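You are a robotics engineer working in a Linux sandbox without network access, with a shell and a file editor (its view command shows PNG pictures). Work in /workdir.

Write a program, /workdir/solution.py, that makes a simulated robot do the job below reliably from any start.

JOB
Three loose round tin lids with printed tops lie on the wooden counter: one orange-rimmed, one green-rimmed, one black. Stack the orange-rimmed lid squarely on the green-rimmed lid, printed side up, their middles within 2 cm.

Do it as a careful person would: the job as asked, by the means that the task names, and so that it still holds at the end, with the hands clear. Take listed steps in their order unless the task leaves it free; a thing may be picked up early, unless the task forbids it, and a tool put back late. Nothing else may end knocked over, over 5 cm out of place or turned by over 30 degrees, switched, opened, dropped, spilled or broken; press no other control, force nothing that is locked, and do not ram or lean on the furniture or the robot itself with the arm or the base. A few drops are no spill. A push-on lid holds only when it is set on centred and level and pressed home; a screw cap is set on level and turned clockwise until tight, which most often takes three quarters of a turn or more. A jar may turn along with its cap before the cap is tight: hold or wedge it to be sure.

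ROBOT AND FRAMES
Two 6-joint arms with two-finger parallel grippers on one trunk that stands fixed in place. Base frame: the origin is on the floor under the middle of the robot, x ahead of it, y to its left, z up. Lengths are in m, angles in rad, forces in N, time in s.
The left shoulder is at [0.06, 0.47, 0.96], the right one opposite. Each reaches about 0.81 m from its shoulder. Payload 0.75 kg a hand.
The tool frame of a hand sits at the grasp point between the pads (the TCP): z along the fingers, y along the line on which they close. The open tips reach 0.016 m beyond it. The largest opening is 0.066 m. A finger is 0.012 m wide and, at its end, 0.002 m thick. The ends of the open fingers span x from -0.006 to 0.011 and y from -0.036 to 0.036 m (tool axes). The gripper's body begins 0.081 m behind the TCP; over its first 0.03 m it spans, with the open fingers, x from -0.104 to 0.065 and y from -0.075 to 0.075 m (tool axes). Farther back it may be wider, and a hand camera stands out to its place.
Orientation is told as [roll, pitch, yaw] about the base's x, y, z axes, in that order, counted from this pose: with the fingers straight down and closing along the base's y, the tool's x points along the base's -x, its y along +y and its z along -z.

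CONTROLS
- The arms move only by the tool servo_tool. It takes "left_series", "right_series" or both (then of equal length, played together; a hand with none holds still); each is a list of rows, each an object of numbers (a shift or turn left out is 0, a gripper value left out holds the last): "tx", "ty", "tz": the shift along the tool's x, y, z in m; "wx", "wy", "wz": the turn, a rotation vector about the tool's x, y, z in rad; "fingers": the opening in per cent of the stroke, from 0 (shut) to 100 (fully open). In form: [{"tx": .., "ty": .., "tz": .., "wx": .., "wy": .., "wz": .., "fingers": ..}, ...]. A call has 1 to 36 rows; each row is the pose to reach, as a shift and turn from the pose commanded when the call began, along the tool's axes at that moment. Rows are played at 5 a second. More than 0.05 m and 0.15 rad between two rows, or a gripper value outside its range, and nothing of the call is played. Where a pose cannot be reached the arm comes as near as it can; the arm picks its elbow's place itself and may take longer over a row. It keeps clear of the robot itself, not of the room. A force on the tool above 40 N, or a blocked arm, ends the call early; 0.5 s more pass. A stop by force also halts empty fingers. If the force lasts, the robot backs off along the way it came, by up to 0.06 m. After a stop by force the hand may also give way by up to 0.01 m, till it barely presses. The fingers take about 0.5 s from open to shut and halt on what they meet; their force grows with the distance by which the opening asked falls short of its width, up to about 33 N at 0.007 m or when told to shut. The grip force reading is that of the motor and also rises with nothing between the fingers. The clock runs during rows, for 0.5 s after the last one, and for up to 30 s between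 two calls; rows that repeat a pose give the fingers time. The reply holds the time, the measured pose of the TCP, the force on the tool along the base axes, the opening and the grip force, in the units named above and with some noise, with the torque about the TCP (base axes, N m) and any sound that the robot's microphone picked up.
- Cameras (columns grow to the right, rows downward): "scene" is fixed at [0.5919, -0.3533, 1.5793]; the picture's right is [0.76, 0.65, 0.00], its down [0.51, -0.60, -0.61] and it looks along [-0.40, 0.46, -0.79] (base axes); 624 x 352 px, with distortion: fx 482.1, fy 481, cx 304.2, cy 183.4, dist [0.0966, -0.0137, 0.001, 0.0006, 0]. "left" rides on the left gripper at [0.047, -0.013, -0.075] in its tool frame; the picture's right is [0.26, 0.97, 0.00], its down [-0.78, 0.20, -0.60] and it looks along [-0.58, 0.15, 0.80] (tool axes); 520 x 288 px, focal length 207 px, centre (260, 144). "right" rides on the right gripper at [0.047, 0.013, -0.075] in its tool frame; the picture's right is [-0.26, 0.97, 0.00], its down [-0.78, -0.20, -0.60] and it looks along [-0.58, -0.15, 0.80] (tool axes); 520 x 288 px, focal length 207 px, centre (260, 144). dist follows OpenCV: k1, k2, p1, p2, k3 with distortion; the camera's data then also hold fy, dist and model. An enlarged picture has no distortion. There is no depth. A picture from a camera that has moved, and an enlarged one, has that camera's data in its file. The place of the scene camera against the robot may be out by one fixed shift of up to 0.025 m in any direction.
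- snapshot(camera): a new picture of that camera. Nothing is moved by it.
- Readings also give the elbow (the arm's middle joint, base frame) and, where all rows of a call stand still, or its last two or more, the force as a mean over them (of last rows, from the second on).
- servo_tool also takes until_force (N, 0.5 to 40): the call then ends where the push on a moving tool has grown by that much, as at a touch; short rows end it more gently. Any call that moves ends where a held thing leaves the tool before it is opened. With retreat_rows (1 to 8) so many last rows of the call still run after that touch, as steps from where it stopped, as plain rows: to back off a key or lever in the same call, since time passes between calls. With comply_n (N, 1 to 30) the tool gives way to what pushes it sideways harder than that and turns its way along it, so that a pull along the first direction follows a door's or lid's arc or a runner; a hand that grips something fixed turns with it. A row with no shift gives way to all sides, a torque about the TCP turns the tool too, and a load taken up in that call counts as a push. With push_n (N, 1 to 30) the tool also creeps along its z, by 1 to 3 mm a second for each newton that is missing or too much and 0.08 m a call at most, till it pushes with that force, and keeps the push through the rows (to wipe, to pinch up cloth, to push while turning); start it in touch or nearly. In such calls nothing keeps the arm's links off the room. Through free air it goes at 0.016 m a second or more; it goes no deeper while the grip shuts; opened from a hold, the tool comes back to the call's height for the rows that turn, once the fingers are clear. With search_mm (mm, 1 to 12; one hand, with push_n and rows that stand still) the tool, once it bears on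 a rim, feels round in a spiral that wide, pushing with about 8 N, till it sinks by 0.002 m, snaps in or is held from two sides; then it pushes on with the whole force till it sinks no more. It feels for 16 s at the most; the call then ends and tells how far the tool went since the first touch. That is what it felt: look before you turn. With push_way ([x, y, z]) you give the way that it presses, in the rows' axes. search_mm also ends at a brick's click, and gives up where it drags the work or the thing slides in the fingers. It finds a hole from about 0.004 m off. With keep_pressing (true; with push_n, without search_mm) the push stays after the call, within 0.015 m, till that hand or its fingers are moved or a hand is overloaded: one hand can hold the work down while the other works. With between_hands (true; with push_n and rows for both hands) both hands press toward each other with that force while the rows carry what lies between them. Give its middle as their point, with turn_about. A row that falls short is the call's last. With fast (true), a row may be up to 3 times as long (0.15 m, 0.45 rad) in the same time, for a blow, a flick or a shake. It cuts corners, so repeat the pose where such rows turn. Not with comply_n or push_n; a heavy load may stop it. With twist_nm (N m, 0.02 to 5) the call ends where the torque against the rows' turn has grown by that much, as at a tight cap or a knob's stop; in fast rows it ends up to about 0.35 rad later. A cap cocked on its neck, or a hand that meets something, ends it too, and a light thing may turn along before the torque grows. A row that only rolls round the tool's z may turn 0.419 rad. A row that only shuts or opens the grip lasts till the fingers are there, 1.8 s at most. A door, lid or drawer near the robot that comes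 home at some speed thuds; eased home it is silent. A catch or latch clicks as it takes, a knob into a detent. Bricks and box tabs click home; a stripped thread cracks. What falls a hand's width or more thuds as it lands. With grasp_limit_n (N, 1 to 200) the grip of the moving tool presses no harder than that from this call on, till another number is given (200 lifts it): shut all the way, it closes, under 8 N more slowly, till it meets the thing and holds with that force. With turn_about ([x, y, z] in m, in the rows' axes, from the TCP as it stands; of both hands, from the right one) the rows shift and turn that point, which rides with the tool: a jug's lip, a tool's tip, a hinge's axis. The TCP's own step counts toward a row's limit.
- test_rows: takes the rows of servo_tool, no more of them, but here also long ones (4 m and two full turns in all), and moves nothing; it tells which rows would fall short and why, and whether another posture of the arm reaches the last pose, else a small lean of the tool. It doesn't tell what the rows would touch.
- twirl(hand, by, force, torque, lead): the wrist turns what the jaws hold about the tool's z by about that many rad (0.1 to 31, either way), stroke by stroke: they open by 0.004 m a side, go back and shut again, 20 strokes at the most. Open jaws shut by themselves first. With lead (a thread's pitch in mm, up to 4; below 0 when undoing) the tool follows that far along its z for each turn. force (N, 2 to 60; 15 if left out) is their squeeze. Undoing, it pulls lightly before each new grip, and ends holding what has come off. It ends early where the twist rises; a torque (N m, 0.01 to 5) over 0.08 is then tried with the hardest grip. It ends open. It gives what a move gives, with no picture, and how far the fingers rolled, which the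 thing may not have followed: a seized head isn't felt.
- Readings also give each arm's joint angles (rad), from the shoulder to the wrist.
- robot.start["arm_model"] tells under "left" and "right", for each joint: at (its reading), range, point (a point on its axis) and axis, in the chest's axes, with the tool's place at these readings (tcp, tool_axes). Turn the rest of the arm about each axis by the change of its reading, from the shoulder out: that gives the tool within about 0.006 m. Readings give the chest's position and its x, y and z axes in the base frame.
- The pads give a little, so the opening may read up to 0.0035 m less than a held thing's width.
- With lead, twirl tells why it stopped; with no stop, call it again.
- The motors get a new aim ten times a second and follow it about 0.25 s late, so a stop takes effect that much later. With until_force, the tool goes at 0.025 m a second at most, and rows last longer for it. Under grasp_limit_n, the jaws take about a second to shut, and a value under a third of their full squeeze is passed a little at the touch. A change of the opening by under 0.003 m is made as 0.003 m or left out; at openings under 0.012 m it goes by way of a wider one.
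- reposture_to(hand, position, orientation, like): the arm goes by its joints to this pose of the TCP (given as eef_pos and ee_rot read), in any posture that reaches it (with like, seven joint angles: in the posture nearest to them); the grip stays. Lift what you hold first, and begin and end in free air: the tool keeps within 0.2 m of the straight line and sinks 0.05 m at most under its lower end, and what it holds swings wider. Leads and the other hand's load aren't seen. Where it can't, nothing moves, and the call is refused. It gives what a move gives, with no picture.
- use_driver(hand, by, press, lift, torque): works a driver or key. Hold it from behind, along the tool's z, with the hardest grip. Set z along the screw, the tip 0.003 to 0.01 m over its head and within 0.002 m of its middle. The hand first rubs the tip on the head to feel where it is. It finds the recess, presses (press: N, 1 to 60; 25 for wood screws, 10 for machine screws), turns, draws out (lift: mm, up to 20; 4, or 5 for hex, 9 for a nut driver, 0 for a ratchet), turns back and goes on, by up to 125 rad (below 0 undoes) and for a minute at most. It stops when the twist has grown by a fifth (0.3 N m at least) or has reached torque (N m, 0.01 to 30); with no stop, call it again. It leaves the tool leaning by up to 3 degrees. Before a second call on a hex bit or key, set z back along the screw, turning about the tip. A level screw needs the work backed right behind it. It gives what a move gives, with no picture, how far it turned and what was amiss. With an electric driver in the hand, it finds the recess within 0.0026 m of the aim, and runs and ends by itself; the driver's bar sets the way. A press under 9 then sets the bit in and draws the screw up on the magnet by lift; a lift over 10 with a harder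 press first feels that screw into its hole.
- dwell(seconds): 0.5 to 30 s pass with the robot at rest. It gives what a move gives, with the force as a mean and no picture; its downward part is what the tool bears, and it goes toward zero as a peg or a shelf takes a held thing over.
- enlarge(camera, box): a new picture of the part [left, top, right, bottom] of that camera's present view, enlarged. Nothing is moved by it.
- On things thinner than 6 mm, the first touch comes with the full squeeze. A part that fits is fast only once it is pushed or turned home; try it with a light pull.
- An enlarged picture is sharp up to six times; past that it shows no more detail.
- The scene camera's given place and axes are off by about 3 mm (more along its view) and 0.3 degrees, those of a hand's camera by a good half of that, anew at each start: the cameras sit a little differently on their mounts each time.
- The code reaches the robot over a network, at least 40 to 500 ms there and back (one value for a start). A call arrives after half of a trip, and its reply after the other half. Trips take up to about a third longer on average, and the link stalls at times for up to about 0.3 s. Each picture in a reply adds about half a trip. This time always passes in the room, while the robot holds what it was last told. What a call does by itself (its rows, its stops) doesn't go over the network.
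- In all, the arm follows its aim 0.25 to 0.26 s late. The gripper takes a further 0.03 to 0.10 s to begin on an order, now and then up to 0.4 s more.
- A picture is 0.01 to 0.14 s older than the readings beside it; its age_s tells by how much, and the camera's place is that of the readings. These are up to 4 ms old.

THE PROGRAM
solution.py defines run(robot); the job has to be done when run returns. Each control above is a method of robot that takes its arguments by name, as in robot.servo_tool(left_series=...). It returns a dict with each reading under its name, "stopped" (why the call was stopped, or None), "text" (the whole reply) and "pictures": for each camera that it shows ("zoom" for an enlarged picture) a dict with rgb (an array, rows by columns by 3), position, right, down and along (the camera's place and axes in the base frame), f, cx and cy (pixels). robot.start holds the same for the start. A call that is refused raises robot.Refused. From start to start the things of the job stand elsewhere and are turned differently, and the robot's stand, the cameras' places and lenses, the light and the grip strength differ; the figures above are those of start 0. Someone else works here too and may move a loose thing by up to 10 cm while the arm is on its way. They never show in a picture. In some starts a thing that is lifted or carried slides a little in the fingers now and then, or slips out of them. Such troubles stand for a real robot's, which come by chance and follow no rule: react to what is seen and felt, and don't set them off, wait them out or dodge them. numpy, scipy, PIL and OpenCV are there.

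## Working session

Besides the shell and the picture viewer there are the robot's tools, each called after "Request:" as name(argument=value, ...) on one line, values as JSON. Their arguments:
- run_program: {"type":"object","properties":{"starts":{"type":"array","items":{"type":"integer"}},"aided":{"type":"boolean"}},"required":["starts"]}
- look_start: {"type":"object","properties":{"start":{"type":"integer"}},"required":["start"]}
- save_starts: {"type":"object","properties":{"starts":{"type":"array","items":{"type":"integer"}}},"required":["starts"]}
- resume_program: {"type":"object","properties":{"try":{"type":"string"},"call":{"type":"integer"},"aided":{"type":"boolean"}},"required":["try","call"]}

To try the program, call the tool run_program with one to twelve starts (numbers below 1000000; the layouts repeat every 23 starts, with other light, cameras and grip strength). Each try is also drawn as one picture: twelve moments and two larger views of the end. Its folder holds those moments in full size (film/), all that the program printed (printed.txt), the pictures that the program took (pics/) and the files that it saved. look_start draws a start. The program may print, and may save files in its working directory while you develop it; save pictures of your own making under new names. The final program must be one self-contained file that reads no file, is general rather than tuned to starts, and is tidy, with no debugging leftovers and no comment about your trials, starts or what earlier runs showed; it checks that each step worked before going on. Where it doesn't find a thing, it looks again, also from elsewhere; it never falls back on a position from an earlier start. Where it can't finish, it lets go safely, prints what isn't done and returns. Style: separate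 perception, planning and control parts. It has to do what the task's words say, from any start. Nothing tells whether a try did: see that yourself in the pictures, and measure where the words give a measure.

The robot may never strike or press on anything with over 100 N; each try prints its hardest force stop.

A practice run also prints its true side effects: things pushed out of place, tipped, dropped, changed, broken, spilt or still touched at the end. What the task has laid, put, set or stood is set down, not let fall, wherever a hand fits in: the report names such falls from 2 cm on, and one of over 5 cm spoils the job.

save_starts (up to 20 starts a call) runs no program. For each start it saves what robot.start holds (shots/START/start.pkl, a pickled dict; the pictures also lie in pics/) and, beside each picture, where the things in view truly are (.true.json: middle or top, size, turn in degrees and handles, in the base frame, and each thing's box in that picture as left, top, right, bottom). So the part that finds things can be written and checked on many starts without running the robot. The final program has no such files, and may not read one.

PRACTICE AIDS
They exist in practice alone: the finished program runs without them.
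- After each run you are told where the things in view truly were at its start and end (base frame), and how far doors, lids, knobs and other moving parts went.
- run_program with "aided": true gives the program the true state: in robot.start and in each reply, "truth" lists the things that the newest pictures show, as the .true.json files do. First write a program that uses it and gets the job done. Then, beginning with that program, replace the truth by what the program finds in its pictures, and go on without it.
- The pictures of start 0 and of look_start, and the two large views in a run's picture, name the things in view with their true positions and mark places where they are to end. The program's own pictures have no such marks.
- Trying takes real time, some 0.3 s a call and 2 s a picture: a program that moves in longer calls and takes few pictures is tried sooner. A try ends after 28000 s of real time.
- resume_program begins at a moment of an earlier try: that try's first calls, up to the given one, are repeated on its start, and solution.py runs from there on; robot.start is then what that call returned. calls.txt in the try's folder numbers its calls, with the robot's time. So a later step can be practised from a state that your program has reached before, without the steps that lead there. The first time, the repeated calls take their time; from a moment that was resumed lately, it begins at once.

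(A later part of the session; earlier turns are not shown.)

View /tmp/m0.png

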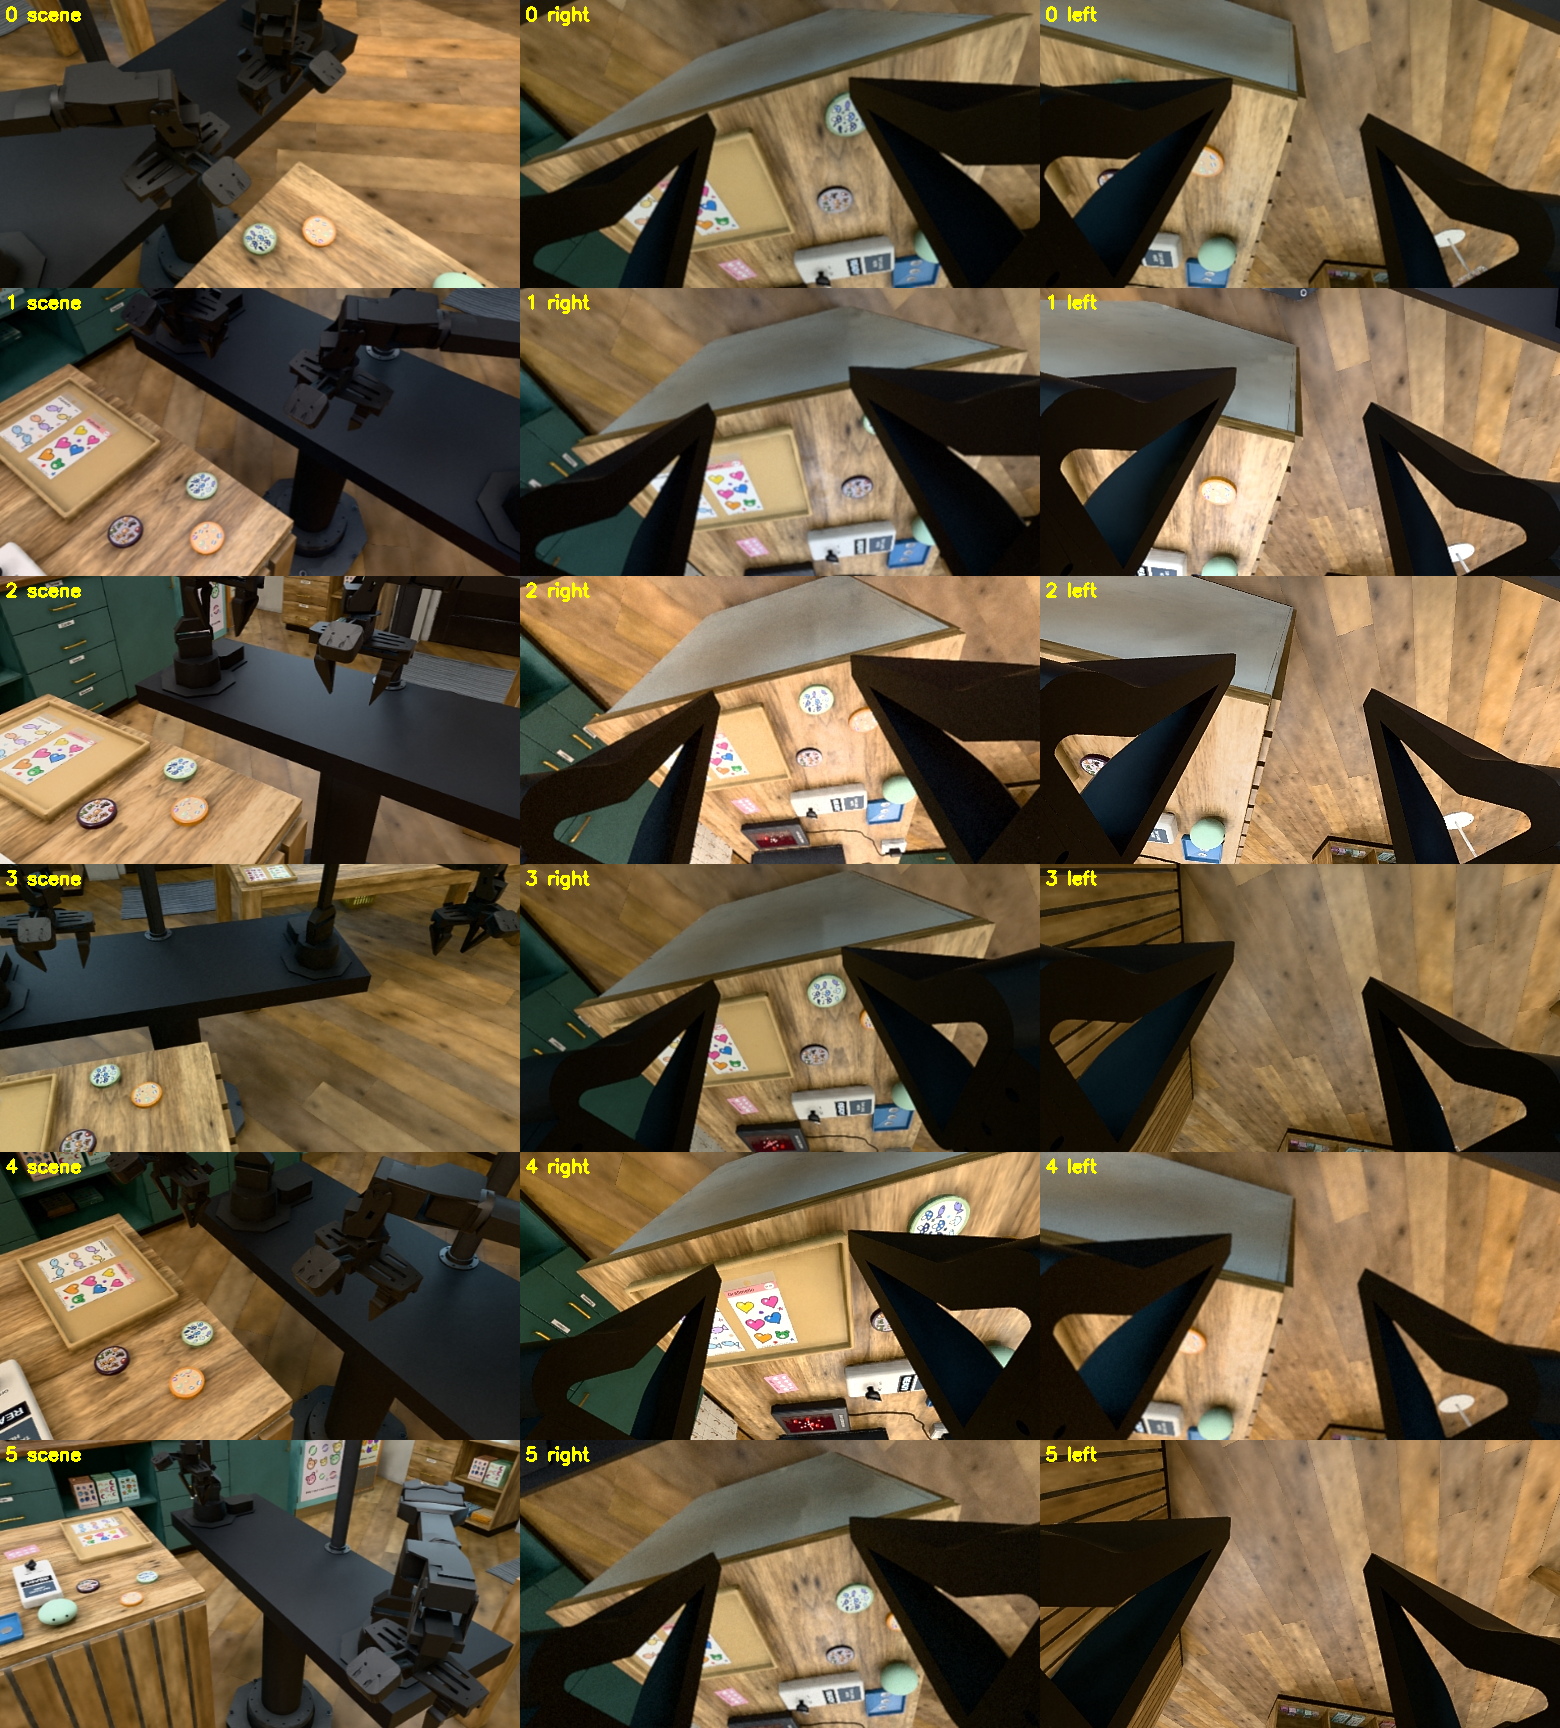

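View /tmp/m1.png

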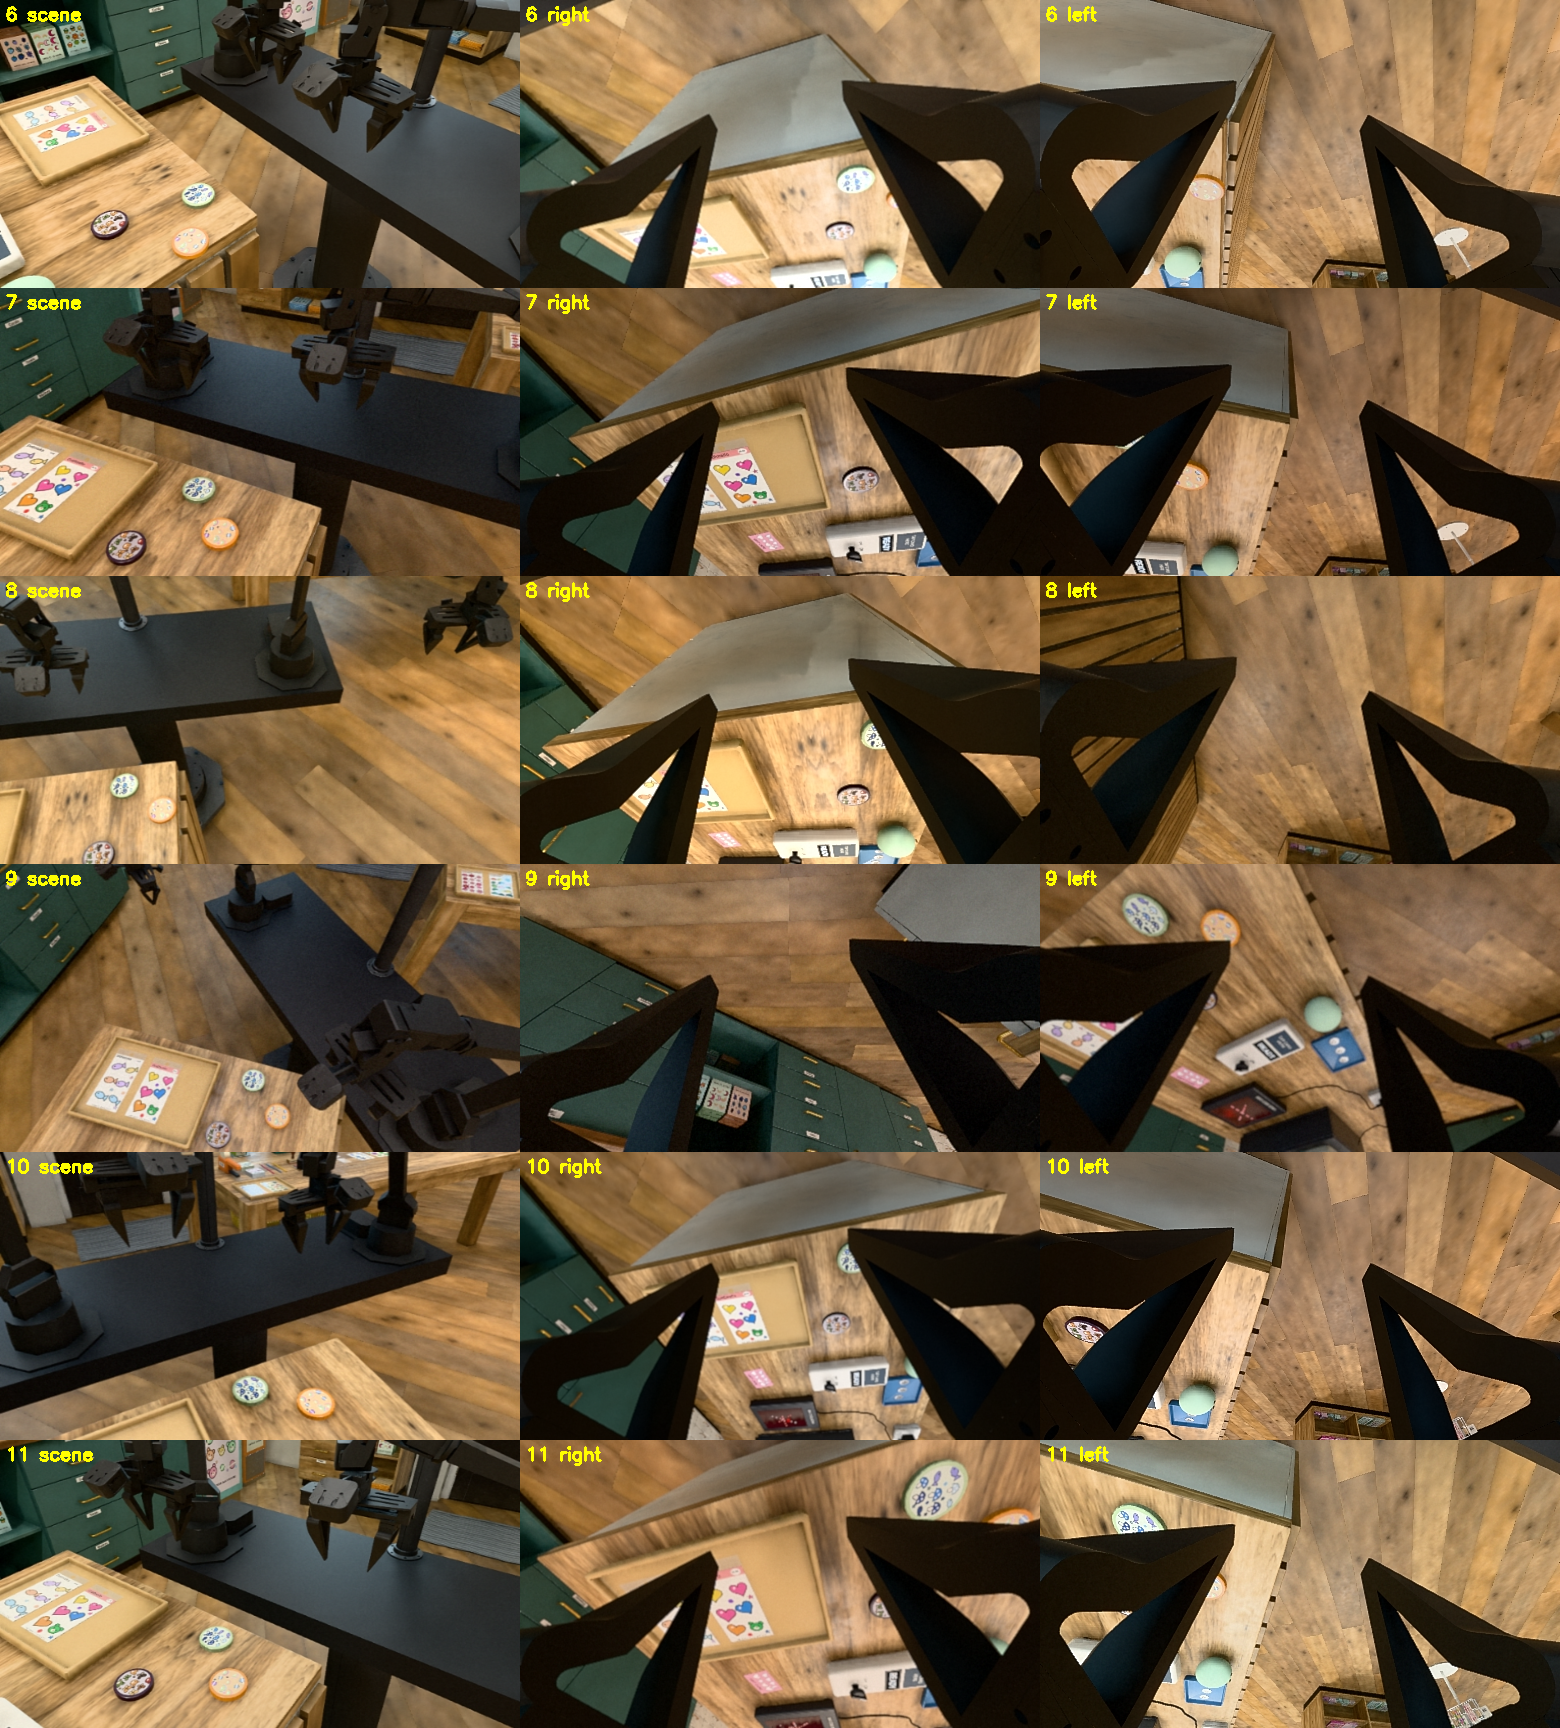

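View /tmp/m3.png

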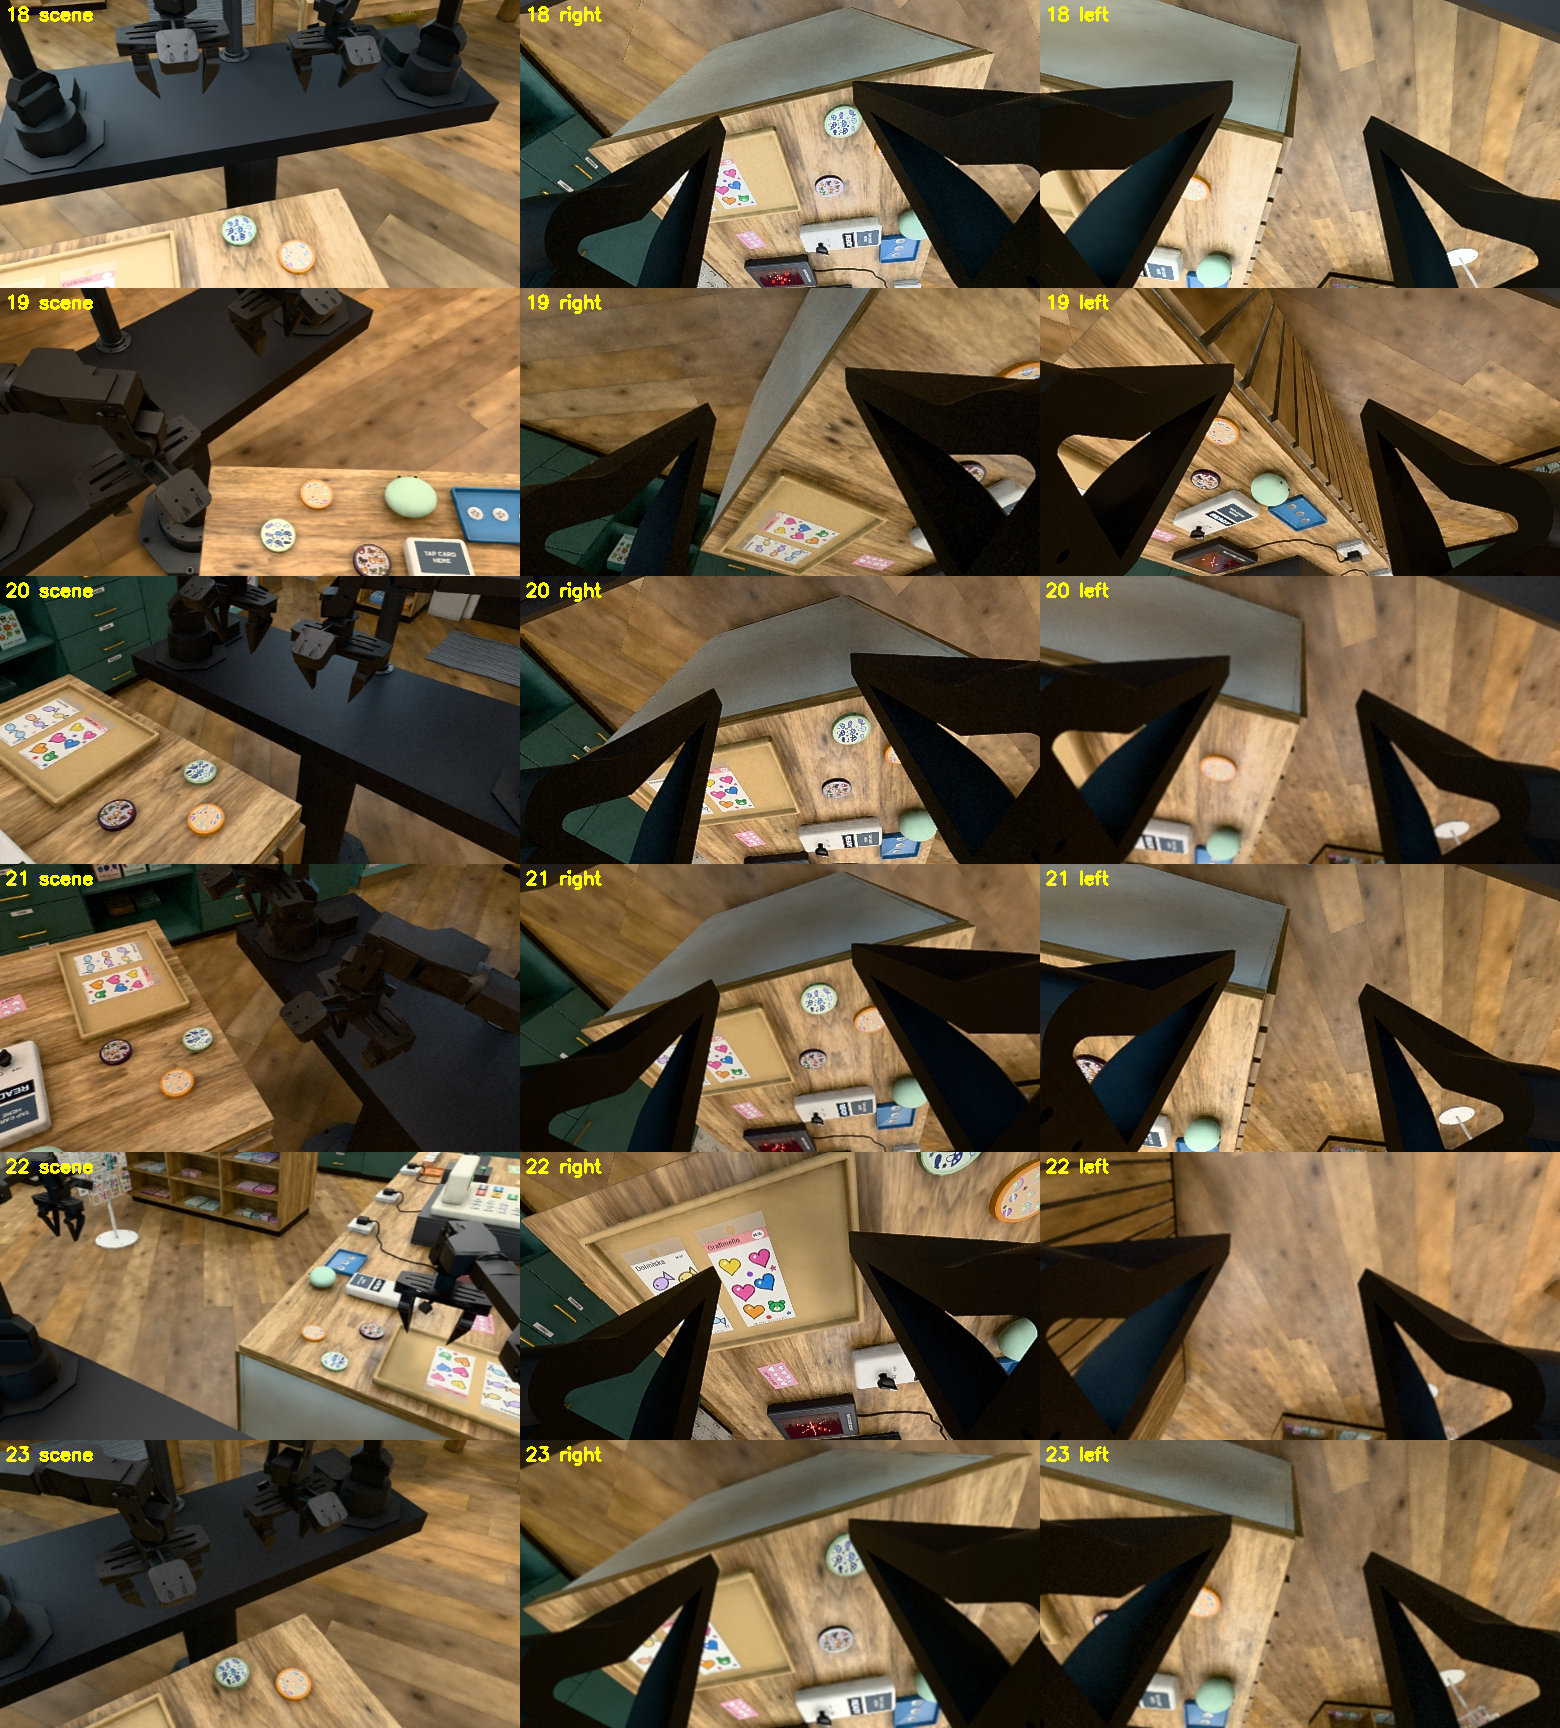

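```bash
mkdir -p /workdir/dev; cd /workdir; cat > dev/exp1.py <<'E'
import numpy as np, pickle
from scipy.spatial.transform import Rotation as Rot
R0=np.diag([-1.,1,-1])
def rot_of(rpy): return Rot.from_euler('xyz',rpy).as_matrix()@R0
LOG=[]
class Arm:
    def __init__(s,robot,side):
        s.robot,s.side=robot,side
        s.p=np.array(robot.start[side+'_eef_pos']); s.R=rot_of(robot.start[side+'_ee_rot'])
    def go(s,p,R,tag='',step=0.03,hold=1,fingers=None,**kw):
        d=s.R.T@(p-s.p); w=Rot.from_matrix(s.R.T@R).as_rotvec()
        n=max(1,int(np.ceil(max(np.linalg.norm(d)/step,np.linalg.norm(w)/0.12))))
        rows=[]
        for k in list(range(1,n+1))+[n]*hold:
            r=dict(zip(['tx','ty','tz','wx','wy','wz'],map(float,np.r_[d,w]*k/n)))
            if fingers is not None: r['fingers']=fingers
            rows.append(r)
        rep=s.robot.servo_tool(**{s.side+'_series':rows},**kw)
        s.p,s.R=np.array(p),R
        m=np.array(rep[s.side+'_eef_pos']); Rm=rot_of(rep[s.side+'_ee_rot'])
        print(tag,'t',rep['t'],'cmd',np.round(p,4),'err mm',np.round((m-p)*1000,1),'rot deg',np.round(np.degrees(Rot.from_matrix(Rm@R.T).as_rotvec()),2),'F',rep[s.side+'_force'],'w',rep[s.side+'_width'],rep[s.side+'_grip_force'],rep['stopped'],list(rep.get('pictures',{})))
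        LOG.append((tag,s.p.copy(),s.R.copy(),dict(rep)))
        return rep
def run(robot):
    st=robot.start
    print(st['truth'] if len(str(st['truth']))<600 else str(st['truth'])[:600])
    tr=st['truth']
    things=tr['things'] if isinstance(tr,dict) and 'things' in tr else tr
    lids=[np.array(t['centre']) for t in things if t['name']=='tin lid']
    o,g=lids[:2]
    L,Rr=Arm(robot,'left'),Arm(robot,'right')
    rep=L.go(np.array([0.28,0.35,1.12]),L.R,'park')
    print(rep['text'])
    u=o[:2]-[0.06,-0.47]; yaw=np.arctan2(u[1],u[0])
    R=rot_of([0,-np.radians(30),yaw])
    for h in [0.13,0.09,0.06,0.04,0.025]:
        tip=o+[0,0,h]
        rep=Rr.go(tip-R[:,2]*0.016,R,f'h{h}')
        if h in(0.09,0.04):
            z=robot.enlarge(camera='right',box=[140,0,400,144]); LOG.append(('zoom',None,None,dict(z)))
    print(rep['text']); print(z['text']); print({k:v for k,v in z['pictures']['zoom'].items() if k!='rgb'},z['pictures']['zoom']['rgb'].shape)
    base=Rr.p.copy()
    for d in [(0,0.002,0),(0,0.004,0),(0,0.006,0),(0,0.004,0),(0,0.002,0),(0,0,0),(0,0,0.002),(0,0,0.004),(0,0,0.008),(0,0,0.004),(0,0,0)]:
        Rr.go(base+d,R,f'd{d}')
    pickle.dump(LOG,open('log.pkl','wb'))
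E
cp dev/exp1.py solution.py
```

```text
(no output)
```

Request:
run_program(starts=[0], aided=true)

```text
start 0: the program ran to its end; ended at 26 s after 19 calls; force stops 0; side effects: none; picture: runs/003_start0/film.png
truly, at the start (base frame, m): tin lid middle [0.47, -0.029, 0.904], turned 0.0 degrees; tin lid middle [0.4, -0.109, 0.904], turned 0.0 degrees; tin lid middle [0.55, -0.149, 0.904], turned 0.0 degrees; heart sticker pack middle [0.49, -0.365, 0.909], turned 90.0 degrees; customer tray middle [0.49, -0.38, 0.91], turned 0.0 degrees; fish sticker pack middle [0.49, -0.465, 0.909], turned 90.0 degrees; card reader power switch middle [0.72, -0.21, 0.95], turned to 70.0 degrees (shut 0.0, open 70.0); squishy toy middle [0.7, 0.009, 0.926]; card reader middle [0.72, -0.16, 0.917], turned 0.0 degrees
truly, at the end (base frame, m): tin lid middle [0.47, -0.029, 0.904], turned 0.0 degrees; tin lid middle [0.4, -0.109, 0.904], turned 0.0 degrees; tin lid middle [0.55, -0.149, 0.904], turned 0.0 degrees; squishy toy middle [0.7, 0.009, 0.926]; card reader middle [0.72, -0.16, 0.917], turned 0.0 degrees; customer tray middle [0.49, -0.38, 0.91], turned 0.0 degrees; coin dish middle [0.85, -0.01, 0.907], turned 0.0 degrees; quarter coin middle [0.85, -0.008, 0.905], turned 29.0 degrees; quarter coin middle [0.89, -0.013, 0.905], turned -15.0 degrees
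truly, parts that move: card reader power switch turns from 0 (shut) to 70 (open) degrees: 70 at the start, 70 to 70 on the way, 70 at the end; rolls drawer slides from 0 (shut) to 475 (open) mm: 0 at the start, 0 to 0 on the way, 0 at the end
t_moment: [-0.04, -0.25, 0.04]
left_width: 0.066
left_grip_force: 0.0
left_joint angles: [0.489, -0.33, 0.0, 1.717, 0.007, 1.766, 0.487]
left_elbow: [0.0239, 0.489, 1.2632]
right_eef_pos: [0.4656, -0.0336, 0.9505]
right_ee_rot: [-0.003, -0.534, 0.82]
right_force: [2.6, 3.9, 5.9]
right_moment: [-0.28, 0.21, 0.0]
right_width: 0.066
right_grip_force: 0.0
right_joint angles: [0.824, 0.524, 0.0, 1.272, -0.007, 0.812, 0.007]
right_elbow: [0.1969, -0.3221, 1.19]
right joints allow a turn about the tool's z of: [2.967, -2.967]
chest position: [-0.0, -0.0, 0.9601]
chest axes: [[1.0, 0.0, 0.0], [0.0, 1.0, 0.0], [0.0, 0.0, 1.0]]
2.00 times; it has an f, cx and cy of its own
{'position': array([ 0.3996, -0.0838,  1.0051]), 'right': array([-0.555 ,  0.8221,  0.1271]), 'down': array([0.3965, 0.1271, 0.9092]), 'along': array([ 0.7313,  0.555 , -0.3965]), 'f': 413.2, 'cx': 240.0, 'cy': 288.0, 'age_s': 0.046} (288, 520, 3)
d(0, 0.002, 0) t 13.6 cmd [ 0.4646 -0.0329  0.9429] err mm [ 0.5 -0.7  4.9] rot deg [ 0.13 -0.32 -0.19] F [-5.3, -7.1, 1.0] w 0.066 0.0 None []
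d(0, 0.004, 0) t 14.8 cmd [ 0.4646 -0.0309  0.9429] err mm [-0.6 -1.2  1.2] rot deg [-0.05 -0.09 -0.16] F [-13.5, -16.0, -3.3] w 0.066 0.0 None []
d(0, 0.006, 0) t 16.1 cmd [ 0.4646 -0.0289  0.9429] err mm [-0.3 -1.   1.5] rot deg [-0.05 -0.09 -0.16] F [-13.5, -17.3, -2.3] w 0.066 0.1 None []
d(0, 0.004, 0) t 17.4 cmd [ 0.4646 -0.0309  0.9429] err mm [-0.5  1.2  1.4] rot deg [-0.05 -0.09 -0.16] F [-0.3, 0.2, 4.1] w 0.066 0.1 None []
d(0, 0.002, 0) t 18.6 cmd [ 0.4646 -0.0329  0.9429] err mm [-0.3  1.7 -1.4] rot deg [-0.33  0.03 -0.1 ] F [7.7, 8.6, 3.4] w 0.066 0.0 None []
d(0, 0, 0) t 19.8 cmd [ 0.4646 -0.0349  0.9429] err mm [-1.   1.7 -4.6] rot deg [-0.55  0.3  -0.07] F [9.5, 10.7, 3.5] w 0.066 0.0 None []
d(0, 0, 0.002) t 21.1 cmd [ 0.4646 -0.0349  0.9449] err mm [-0.9  1.4 -6.7] rot deg [-0.55  0.3  -0.07] F [1.6, 3.3, -0.3] w 0.066 0.1 None []
d(0, 0, 0.004) t 22.3 cmd [ 0.4646 -0.0349  0.9469] err mm [-1.3  0.5 -9.1] rot deg [-0.79  0.46 -0.16] F [-1.3, -1.1, -3.9] w 0.066 0.0 None []
d(0, 0, 0.008) t 23.5 cmd [ 0.4646 -0.0349  0.9509] err mm [ -2.3  -0.5 -13.1] rot deg [-1.13  0.85 -0.07] F [-6.4, -7.5, -7.3] w 0.066 0.1 None []
d(0, 0, 0.004) t 24.8 cmd [ 0.4646 -0.0349  0.9469] err mm [-1.6  0.2 -8.3] rot deg [-0.92  0.58 -0.1 ] F [2.0, 2.4, -0.4] w 0.066 0.0 None []
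d(0, 0, 0) t 26.0 cmd [ 0.4646 -0.0349  0.9429] err mm [-0.4  1.2 -4. ] rot deg [-0.55  0.3  -0.07] F [9.0, 10.7, 3.2] w 0.066 0.0 None []
```

```bash
cd /workdir; ls -R runs/003_start0 | head -60; head -c 5000 runs/003_start0/printed.txt; cat runs/003_start0/calls.txt | head -12
```

```text
runs/003_start0:
calls.txt
film
film.png
log.pkl
pics
printed.txt
solution.py

runs/003_start0/film:
00_0s.png
01_0s.png
02_6s.png
03_6s.png
04_11s.png
05_11s.png
06_16s.png
07_16s.png
08_22s.png
09_22s.png
10_26s.png
11_26s.png

runs/003_start0/pics:
000_left.json
000_left.png
000_right.json
000_right.png
000_scene.json
000_scene.png
005_zoom.json
005_zoom.png
008_zoom.json
008_zoom.png
[{'name': 'tin lid', 'centre': [0.47, -0.029, 0.904], 'size': [0.059, 0.059, 0.009], 'yaw': 0.0, 'tilt': 0, 'foot_top_z': [0.9, 0.909]}, {'name': 'tin lid', 'centre': [0.4, -0.109, 0.904], 'size': [0.059, 0.059, 0.009], 'yaw': 0.0, 'tilt': 0, 'foot_top_z': [0.9, 0.909]}, {'name': 'tin lid', 'centre': [0.55, -0.149, 0.904], 'size': [0.059, 0.059, 0.009], 'yaw': 0.0, 'tilt': 0, 'foot_top_z': [0.9, 0.909]}, {'name': 'heart sticker pack', 'centre': [0.49, -0.365, 0.909], 'size': [0.08, 0.16, 0.002], 'yaw': 90.0, 'tilt': 0, 'foot_top_z': [0.908, 0.91]}, {'name': 'customer tray', 'centre': [0.49, -0
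park t 3.1 cmd [0.28 0.35 1.12] err mm [ 3.1 -0.3 -1.8] rot deg [-0.57  0.34 -0.11] F [10.0, -7.1, 5.9] w 0.066 0.0 None []
t: 3.1
left_eef_pos: [0.2831, 0.3497, 1.1182]
left_ee_rot: [0.0, 0.011, -0.002]
left_force: [10.0, -7.1, 5.9]
left_moment: [-0.13, -0.45, 0.06]
left_width: 0.066
left_grip_force: 0.0
left_joint angles: [0.49, -0.326, 0.0, 1.714, 0.005, 1.765, 0.487]
left_elbow: [0.0251, 0.489, 1.263]
right_eef_pos: [0.3101, -0.1708, 1.0605]
right_ee_rot: [-0.011, 0.007, 0.001]
right_force: [-0.9, -2.0, -2.0]
right_moment: [0.25, -0.12, 0.02]
right_width: 0.066
right_grip_force: 0.0
right_joint angles: [0.876, 0.112, 0.0, 1.429, -0.002, 1.613, 0.873]
right_elbow: [0.1188, -0.3989, 1.2521]
left joints allow a turn about the tool's z of: [3.491, -2.443]
chest position: [-0.0, -0.0, 0.9601]
chest axes: [[1.0, 0.0, 0.0], [0.0, 1.0, 0.0], [0.0, 0.0, 1.0]]
h0.13 t 6.0 cmd [ 0.4646 -0.0349  1.0479] err mm [-2.7 -1.6  1.3] rot deg [-0.42  0.19 -0.07] F [-14.5, -14.1, -6.0] w 0.066 0.2 None []
h0.09 t 7.4 cmd [ 0.4646 -0.0349  1.0079] err mm [-1.  -0.3  3.4] rot deg [-0.12 -0.16 -0.22] F [6.1, 7.9, 7.2] w 0.066 0.1 None []
h0.06 t 9.5 cmd [ 0.4646 -0.0349  0.9779] err mm [-0.9 -0.4  8.1] rot deg [ 0.34 -0.51 -0.13] F [3.8, 3.0, 6.1] w 0.066 0.0 None []
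h0.04 t 10.7 cmd [ 0.4646 -0.0349  0.9579] err mm [-0.3  0.3  7.4] rot deg [ 0.22 -0.47 -0.16] F [3.3, 2.9, 6.9] w 0.066 0.0 None []
h0.025 t 12.4 cmd [ 0.4646 -0.0349  0.9429] err mm [1.  1.3 7.6] rot deg [ 0.33 -0.51 -0.19] F [2.6, 3.9, 5.9] w 0.066 0.0 None []
t: 12.4
left_eef_pos: [0.2819, 0.3507, 1.1179]
left_ee_rot: [0.0, 0.014, -0.002]
left_force: [6.3, -3.1, 1.7]
left_moment: [-0.04, -0.25, 0.04]
left_width: 0.066
left_grip_force: 0.0
left_joint angles: [0.489, -0.33, 0.0, 1.717, 0.007, 1.766, 0.487]
left_elbow: [0.0239, 0.489, 1.2632]
right_eef_pos: [0.4656, -0.0336, 0.9505]
right_ee_rot: [-0.003, -0.534, 0.82]
right_force: [2.6, 3.9, 5.9]
right_moment: [-0.28, 0.21, 0.0]
right_width: 0.066
right_grip_force: 0.0
right_joint angles: [0.824, 0.524, 0.0, 1.272, -0.007, 0.812, 0.007]
right_elbow: [0.1969, -0.3221, 1.19]
right joints allow a turn about the tool's z of: [2.967, -2.967]
chest position: [-0.0, -0.0, 0.9601]
chest axes: [[1.0, 0.0, 0.0], [0.0, 1.0, 0.0], [0.0, 0.0, 1.0]]
2.00 times; it has an f, cx and cy of its own
{'position': array([ 0.3996, -0.0838,  1.0051]), 'right': array([-0.555 ,  0.8221,  0.1271]), 'down': array([0.3965, 0.1271, 0.9092]), 'along': array([ 0.7313,  0.555 , -0.3965]), 'f': 413.2, 'cx': 240.0, 'cy': 288.0, 'age_s': 0.046} (288, 520, 3)
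d(0, 0.002, 0) t 13.6 cmd [ 0.4646 -0.0329  0.9429] err mm [ 0.5 -0.7  4.9] rot deg [ 0.13 -0.32 -0.19] F [-5.3, -7.1, 1.0] w 0.066 0.0 None []
d(0, 0.004, 0) t 14.8 cmd [ 0.4646 -0.0309  0.9429] err mm [-0.6 -1.2  1.2] rot deg [-0.05 -0.09 -0.16] F [-13.5, -16.0, -3.3] w 0.066 0.0 None []
d(0, 0.006, 0) t 16.1 cmd [ 0.4646 -0.0289  0.9429] err mm [-0.3 -1.   1.5] rot deg [-0.05 -0.09 -0.16] F [-13.5, -17.3, -2.3] w 0.066 0.1 None []
d(0, 0.004, 0) t 17.4 cmd [ 0.4646 -0.0309  0.9429] err mm [-0.5  1.2  1.4] rot deg [-0.05 -0.09 -0.16] F [-0.3, 0.2, 4.1] w 0.066 0.1 None []
d(0, 0.002, 0) t 18.6 cmd [ 0.4646 -0.0329  0.9429] err mm [-0.3  1.7 -1.4] rot deg [-0.33  0.03 -0.1 ] F [7.7, 8.6, 3.4] w 0.066 0.0 None []
d(0, 0, 0) t 19.8 cmd [ 0.4646 -0.0349  0.9429] err mm [-1.   1.7 -4.6] rot deg [-0.55  0.3  -0.07] F [9.5, 10.7, 3.5] w 0.066 0.0 None []
d(0, 0, 0.002) t 21.1 cmd [ 0.4646 -0.0349  0.9449] err mm [-0.9  1.4 -6.7] rot deg [-0.55  0.3  -0.07] F [1.6, 3.3, -0.3] w 0.066 0.1 None []
d(0, 0, 0.004) t 22.3 cmd [ 0.4646 -0.0349  0.9469] err mm [-1.3  0.5 -9.1] rot deg [-0.79  0.46 -0.16] F [-1.3, -1.1, -3.9] w 0.066 0.0 None []
d(0, 0, 0.008) t 23.5 cmd [ 0.4646 -0.0349  0.9509] err mm [ -2.3  -0.5 -13.1] rot deg [-1.13  0.85 -0.07] F [-6.4, -7.5, -7.3] w 0.066 0.1 None []
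d(0, 0, 0.004) t 24.8 cmd [ 0.4646 -0.0349  0.9469] err mm [-1.6  0.2 -8.3] rot deg [-0.92  0.58 -0.1 ] F [2.0, 2.4, -0.4] w 0.066 0.0 None []
d(0, 0, 0) t 26.0 cmd [ 0.4646 -0.0349  0.9429] err mm [-0.4  1.2 -4. ] rot deg [-0.55  0.3  -0.07] F [9.0, 10.7, 3.2] w 0.066 0.0 None []
1 3.1 s servo_tool
2 6.0 s servo_tool
3 7.4 s servo_tool
4 7.8 s enlarge
5 9.5 s servo_tool
6 10.7 s servo_tool
7 11.1 s enlarge
8 12.4 s servo_tool
9 13.6 s servo_tool
10 14.8 s servo_tool
11 16.1 s servo_tool
12 17.4 s servo_tool
```

View /workdir/runs/003_start0/film.png

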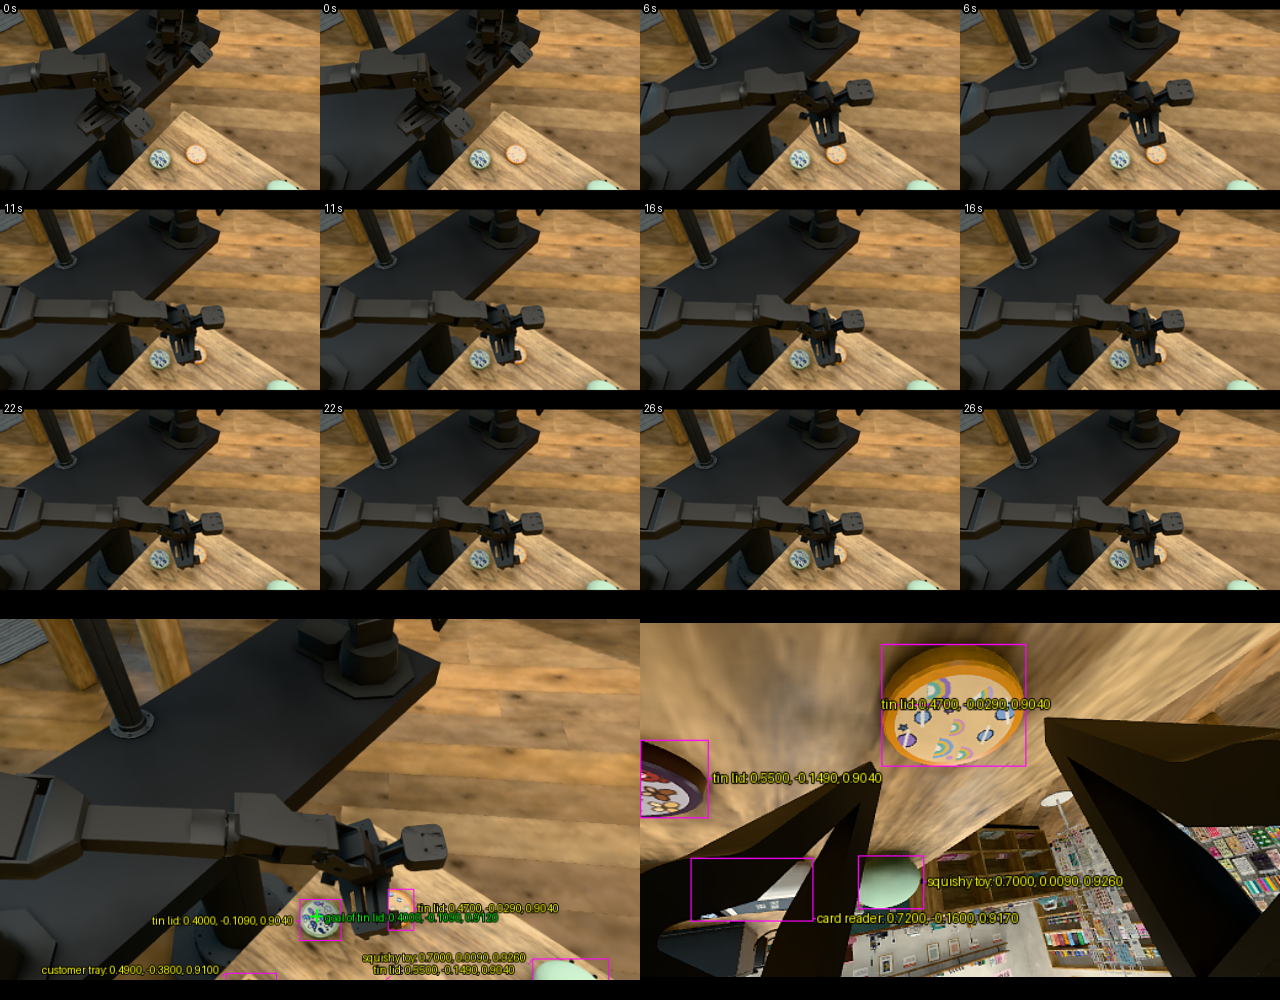

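```bash
cd /workdir; python3 -c "
import cv2,numpy as np
a=[cv2.resize(cv2.imread(f'runs/003_start0/pics/{n}_zoom.png'),None,fx=2,fy=2,interpolation=cv2.INTER_CUBIC) for n in ['005','008']]
cv2.imwrite('/tmp/a.png',np.vstack(a))"
```

```text
(no output)
```

View /tmp/a.png

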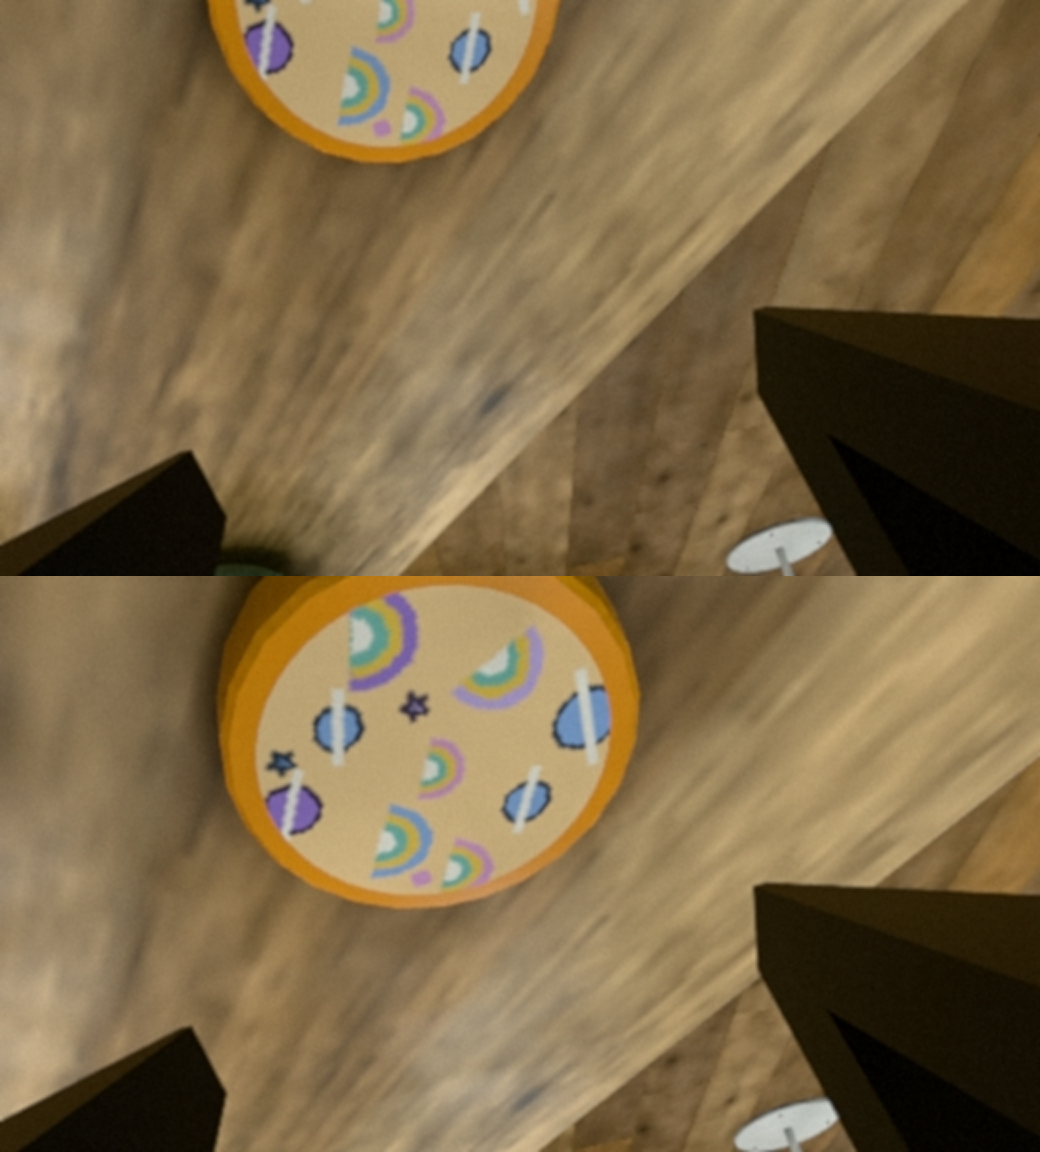

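```bash
cd /workdir; python3 - <<'E'
s=open('dev/exp1.py').read()
s=s[:s.index('def run(robot)')]
s+='''
def proj(pic,P):
    d=P-pic['position']; z=d@pic['along']
    return np.array([pic['cx']+pic['f']*(d@pic['right'])/z,pic['cy']+pic['f']*(d@pic['down'])/z]),pic['f']/z
def run(robot):
    st=robot.start
    lids=[np.array(t['centre']) for t in st['truth'] if t['name']=='tin lid']
    o,g=lids[:2]
    LOG.append(('start',None,None,dict(st)))
    sc=st['pictures']['scene']
    for name,P in (('o',o),('g',g)):
        c,k=proj(sc,P); h=k*0.05; w=h*624/352
        box=[int(max(0,c[0]-w)),int(max(0,c[1]-h)),int(min(624,c[0]+w)),int(min(352,c[1]+h))]
        z=robot.enlarge(camera='scene',box=box); LOG.append(('scenezoom_'+name,None,None,dict(z))); print(box,z['text'][-60:])
    sh={'left':np.array([0.06,0.47]),'right':np.array([0.06,-0.47])}
    side=min(sh,key=lambda s:max(np.linalg.norm(P[:2]-sh[s]) for P in (o,g)))
    other='left' if side=='right' else 'right'
    A,B=Arm(robot,side),Arm(robot,other)
    if abs(B.p[1])<0.35: B.go(np.array([0.28,0.4*np.sign(sh[other][1]),1.12]),B.R,'park')
    for name,P in (('o',o),('g',g)):
        u=P[:2]-sh[side]; yaw=np.arctan2(u[1],u[0])
        R=rot_of([0,-np.radians(30),yaw]); uu=np.r_[u/np.linalg.norm(u),0]
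        for h,b in [(0.11,0.10),(0.06,0.04),(0.025,0.012)]:
            tip=P+[0,0,h]-uu*b
            rep=A.go(tip-R[:,2]*0.016,R,f'h{h}')
            z=robot.snapshot(camera=side); z=dict(z); z.update({k:v for k,v in rep.items() if k not in z}); z['side']=side
            LOG.append((f'snap_{name}_{h}',None,None,z))
        A.go(A.p+[0,0,0.06],R,'up')
    print(list(robot.snapshot(camera='scene')))
    pickle.dump(LOG,open('log.pkl','wb'))
'''
open('dev/exp2.py','w').write(s); open('solution.py','w').write(s)
E
```

```text
(no output)
```

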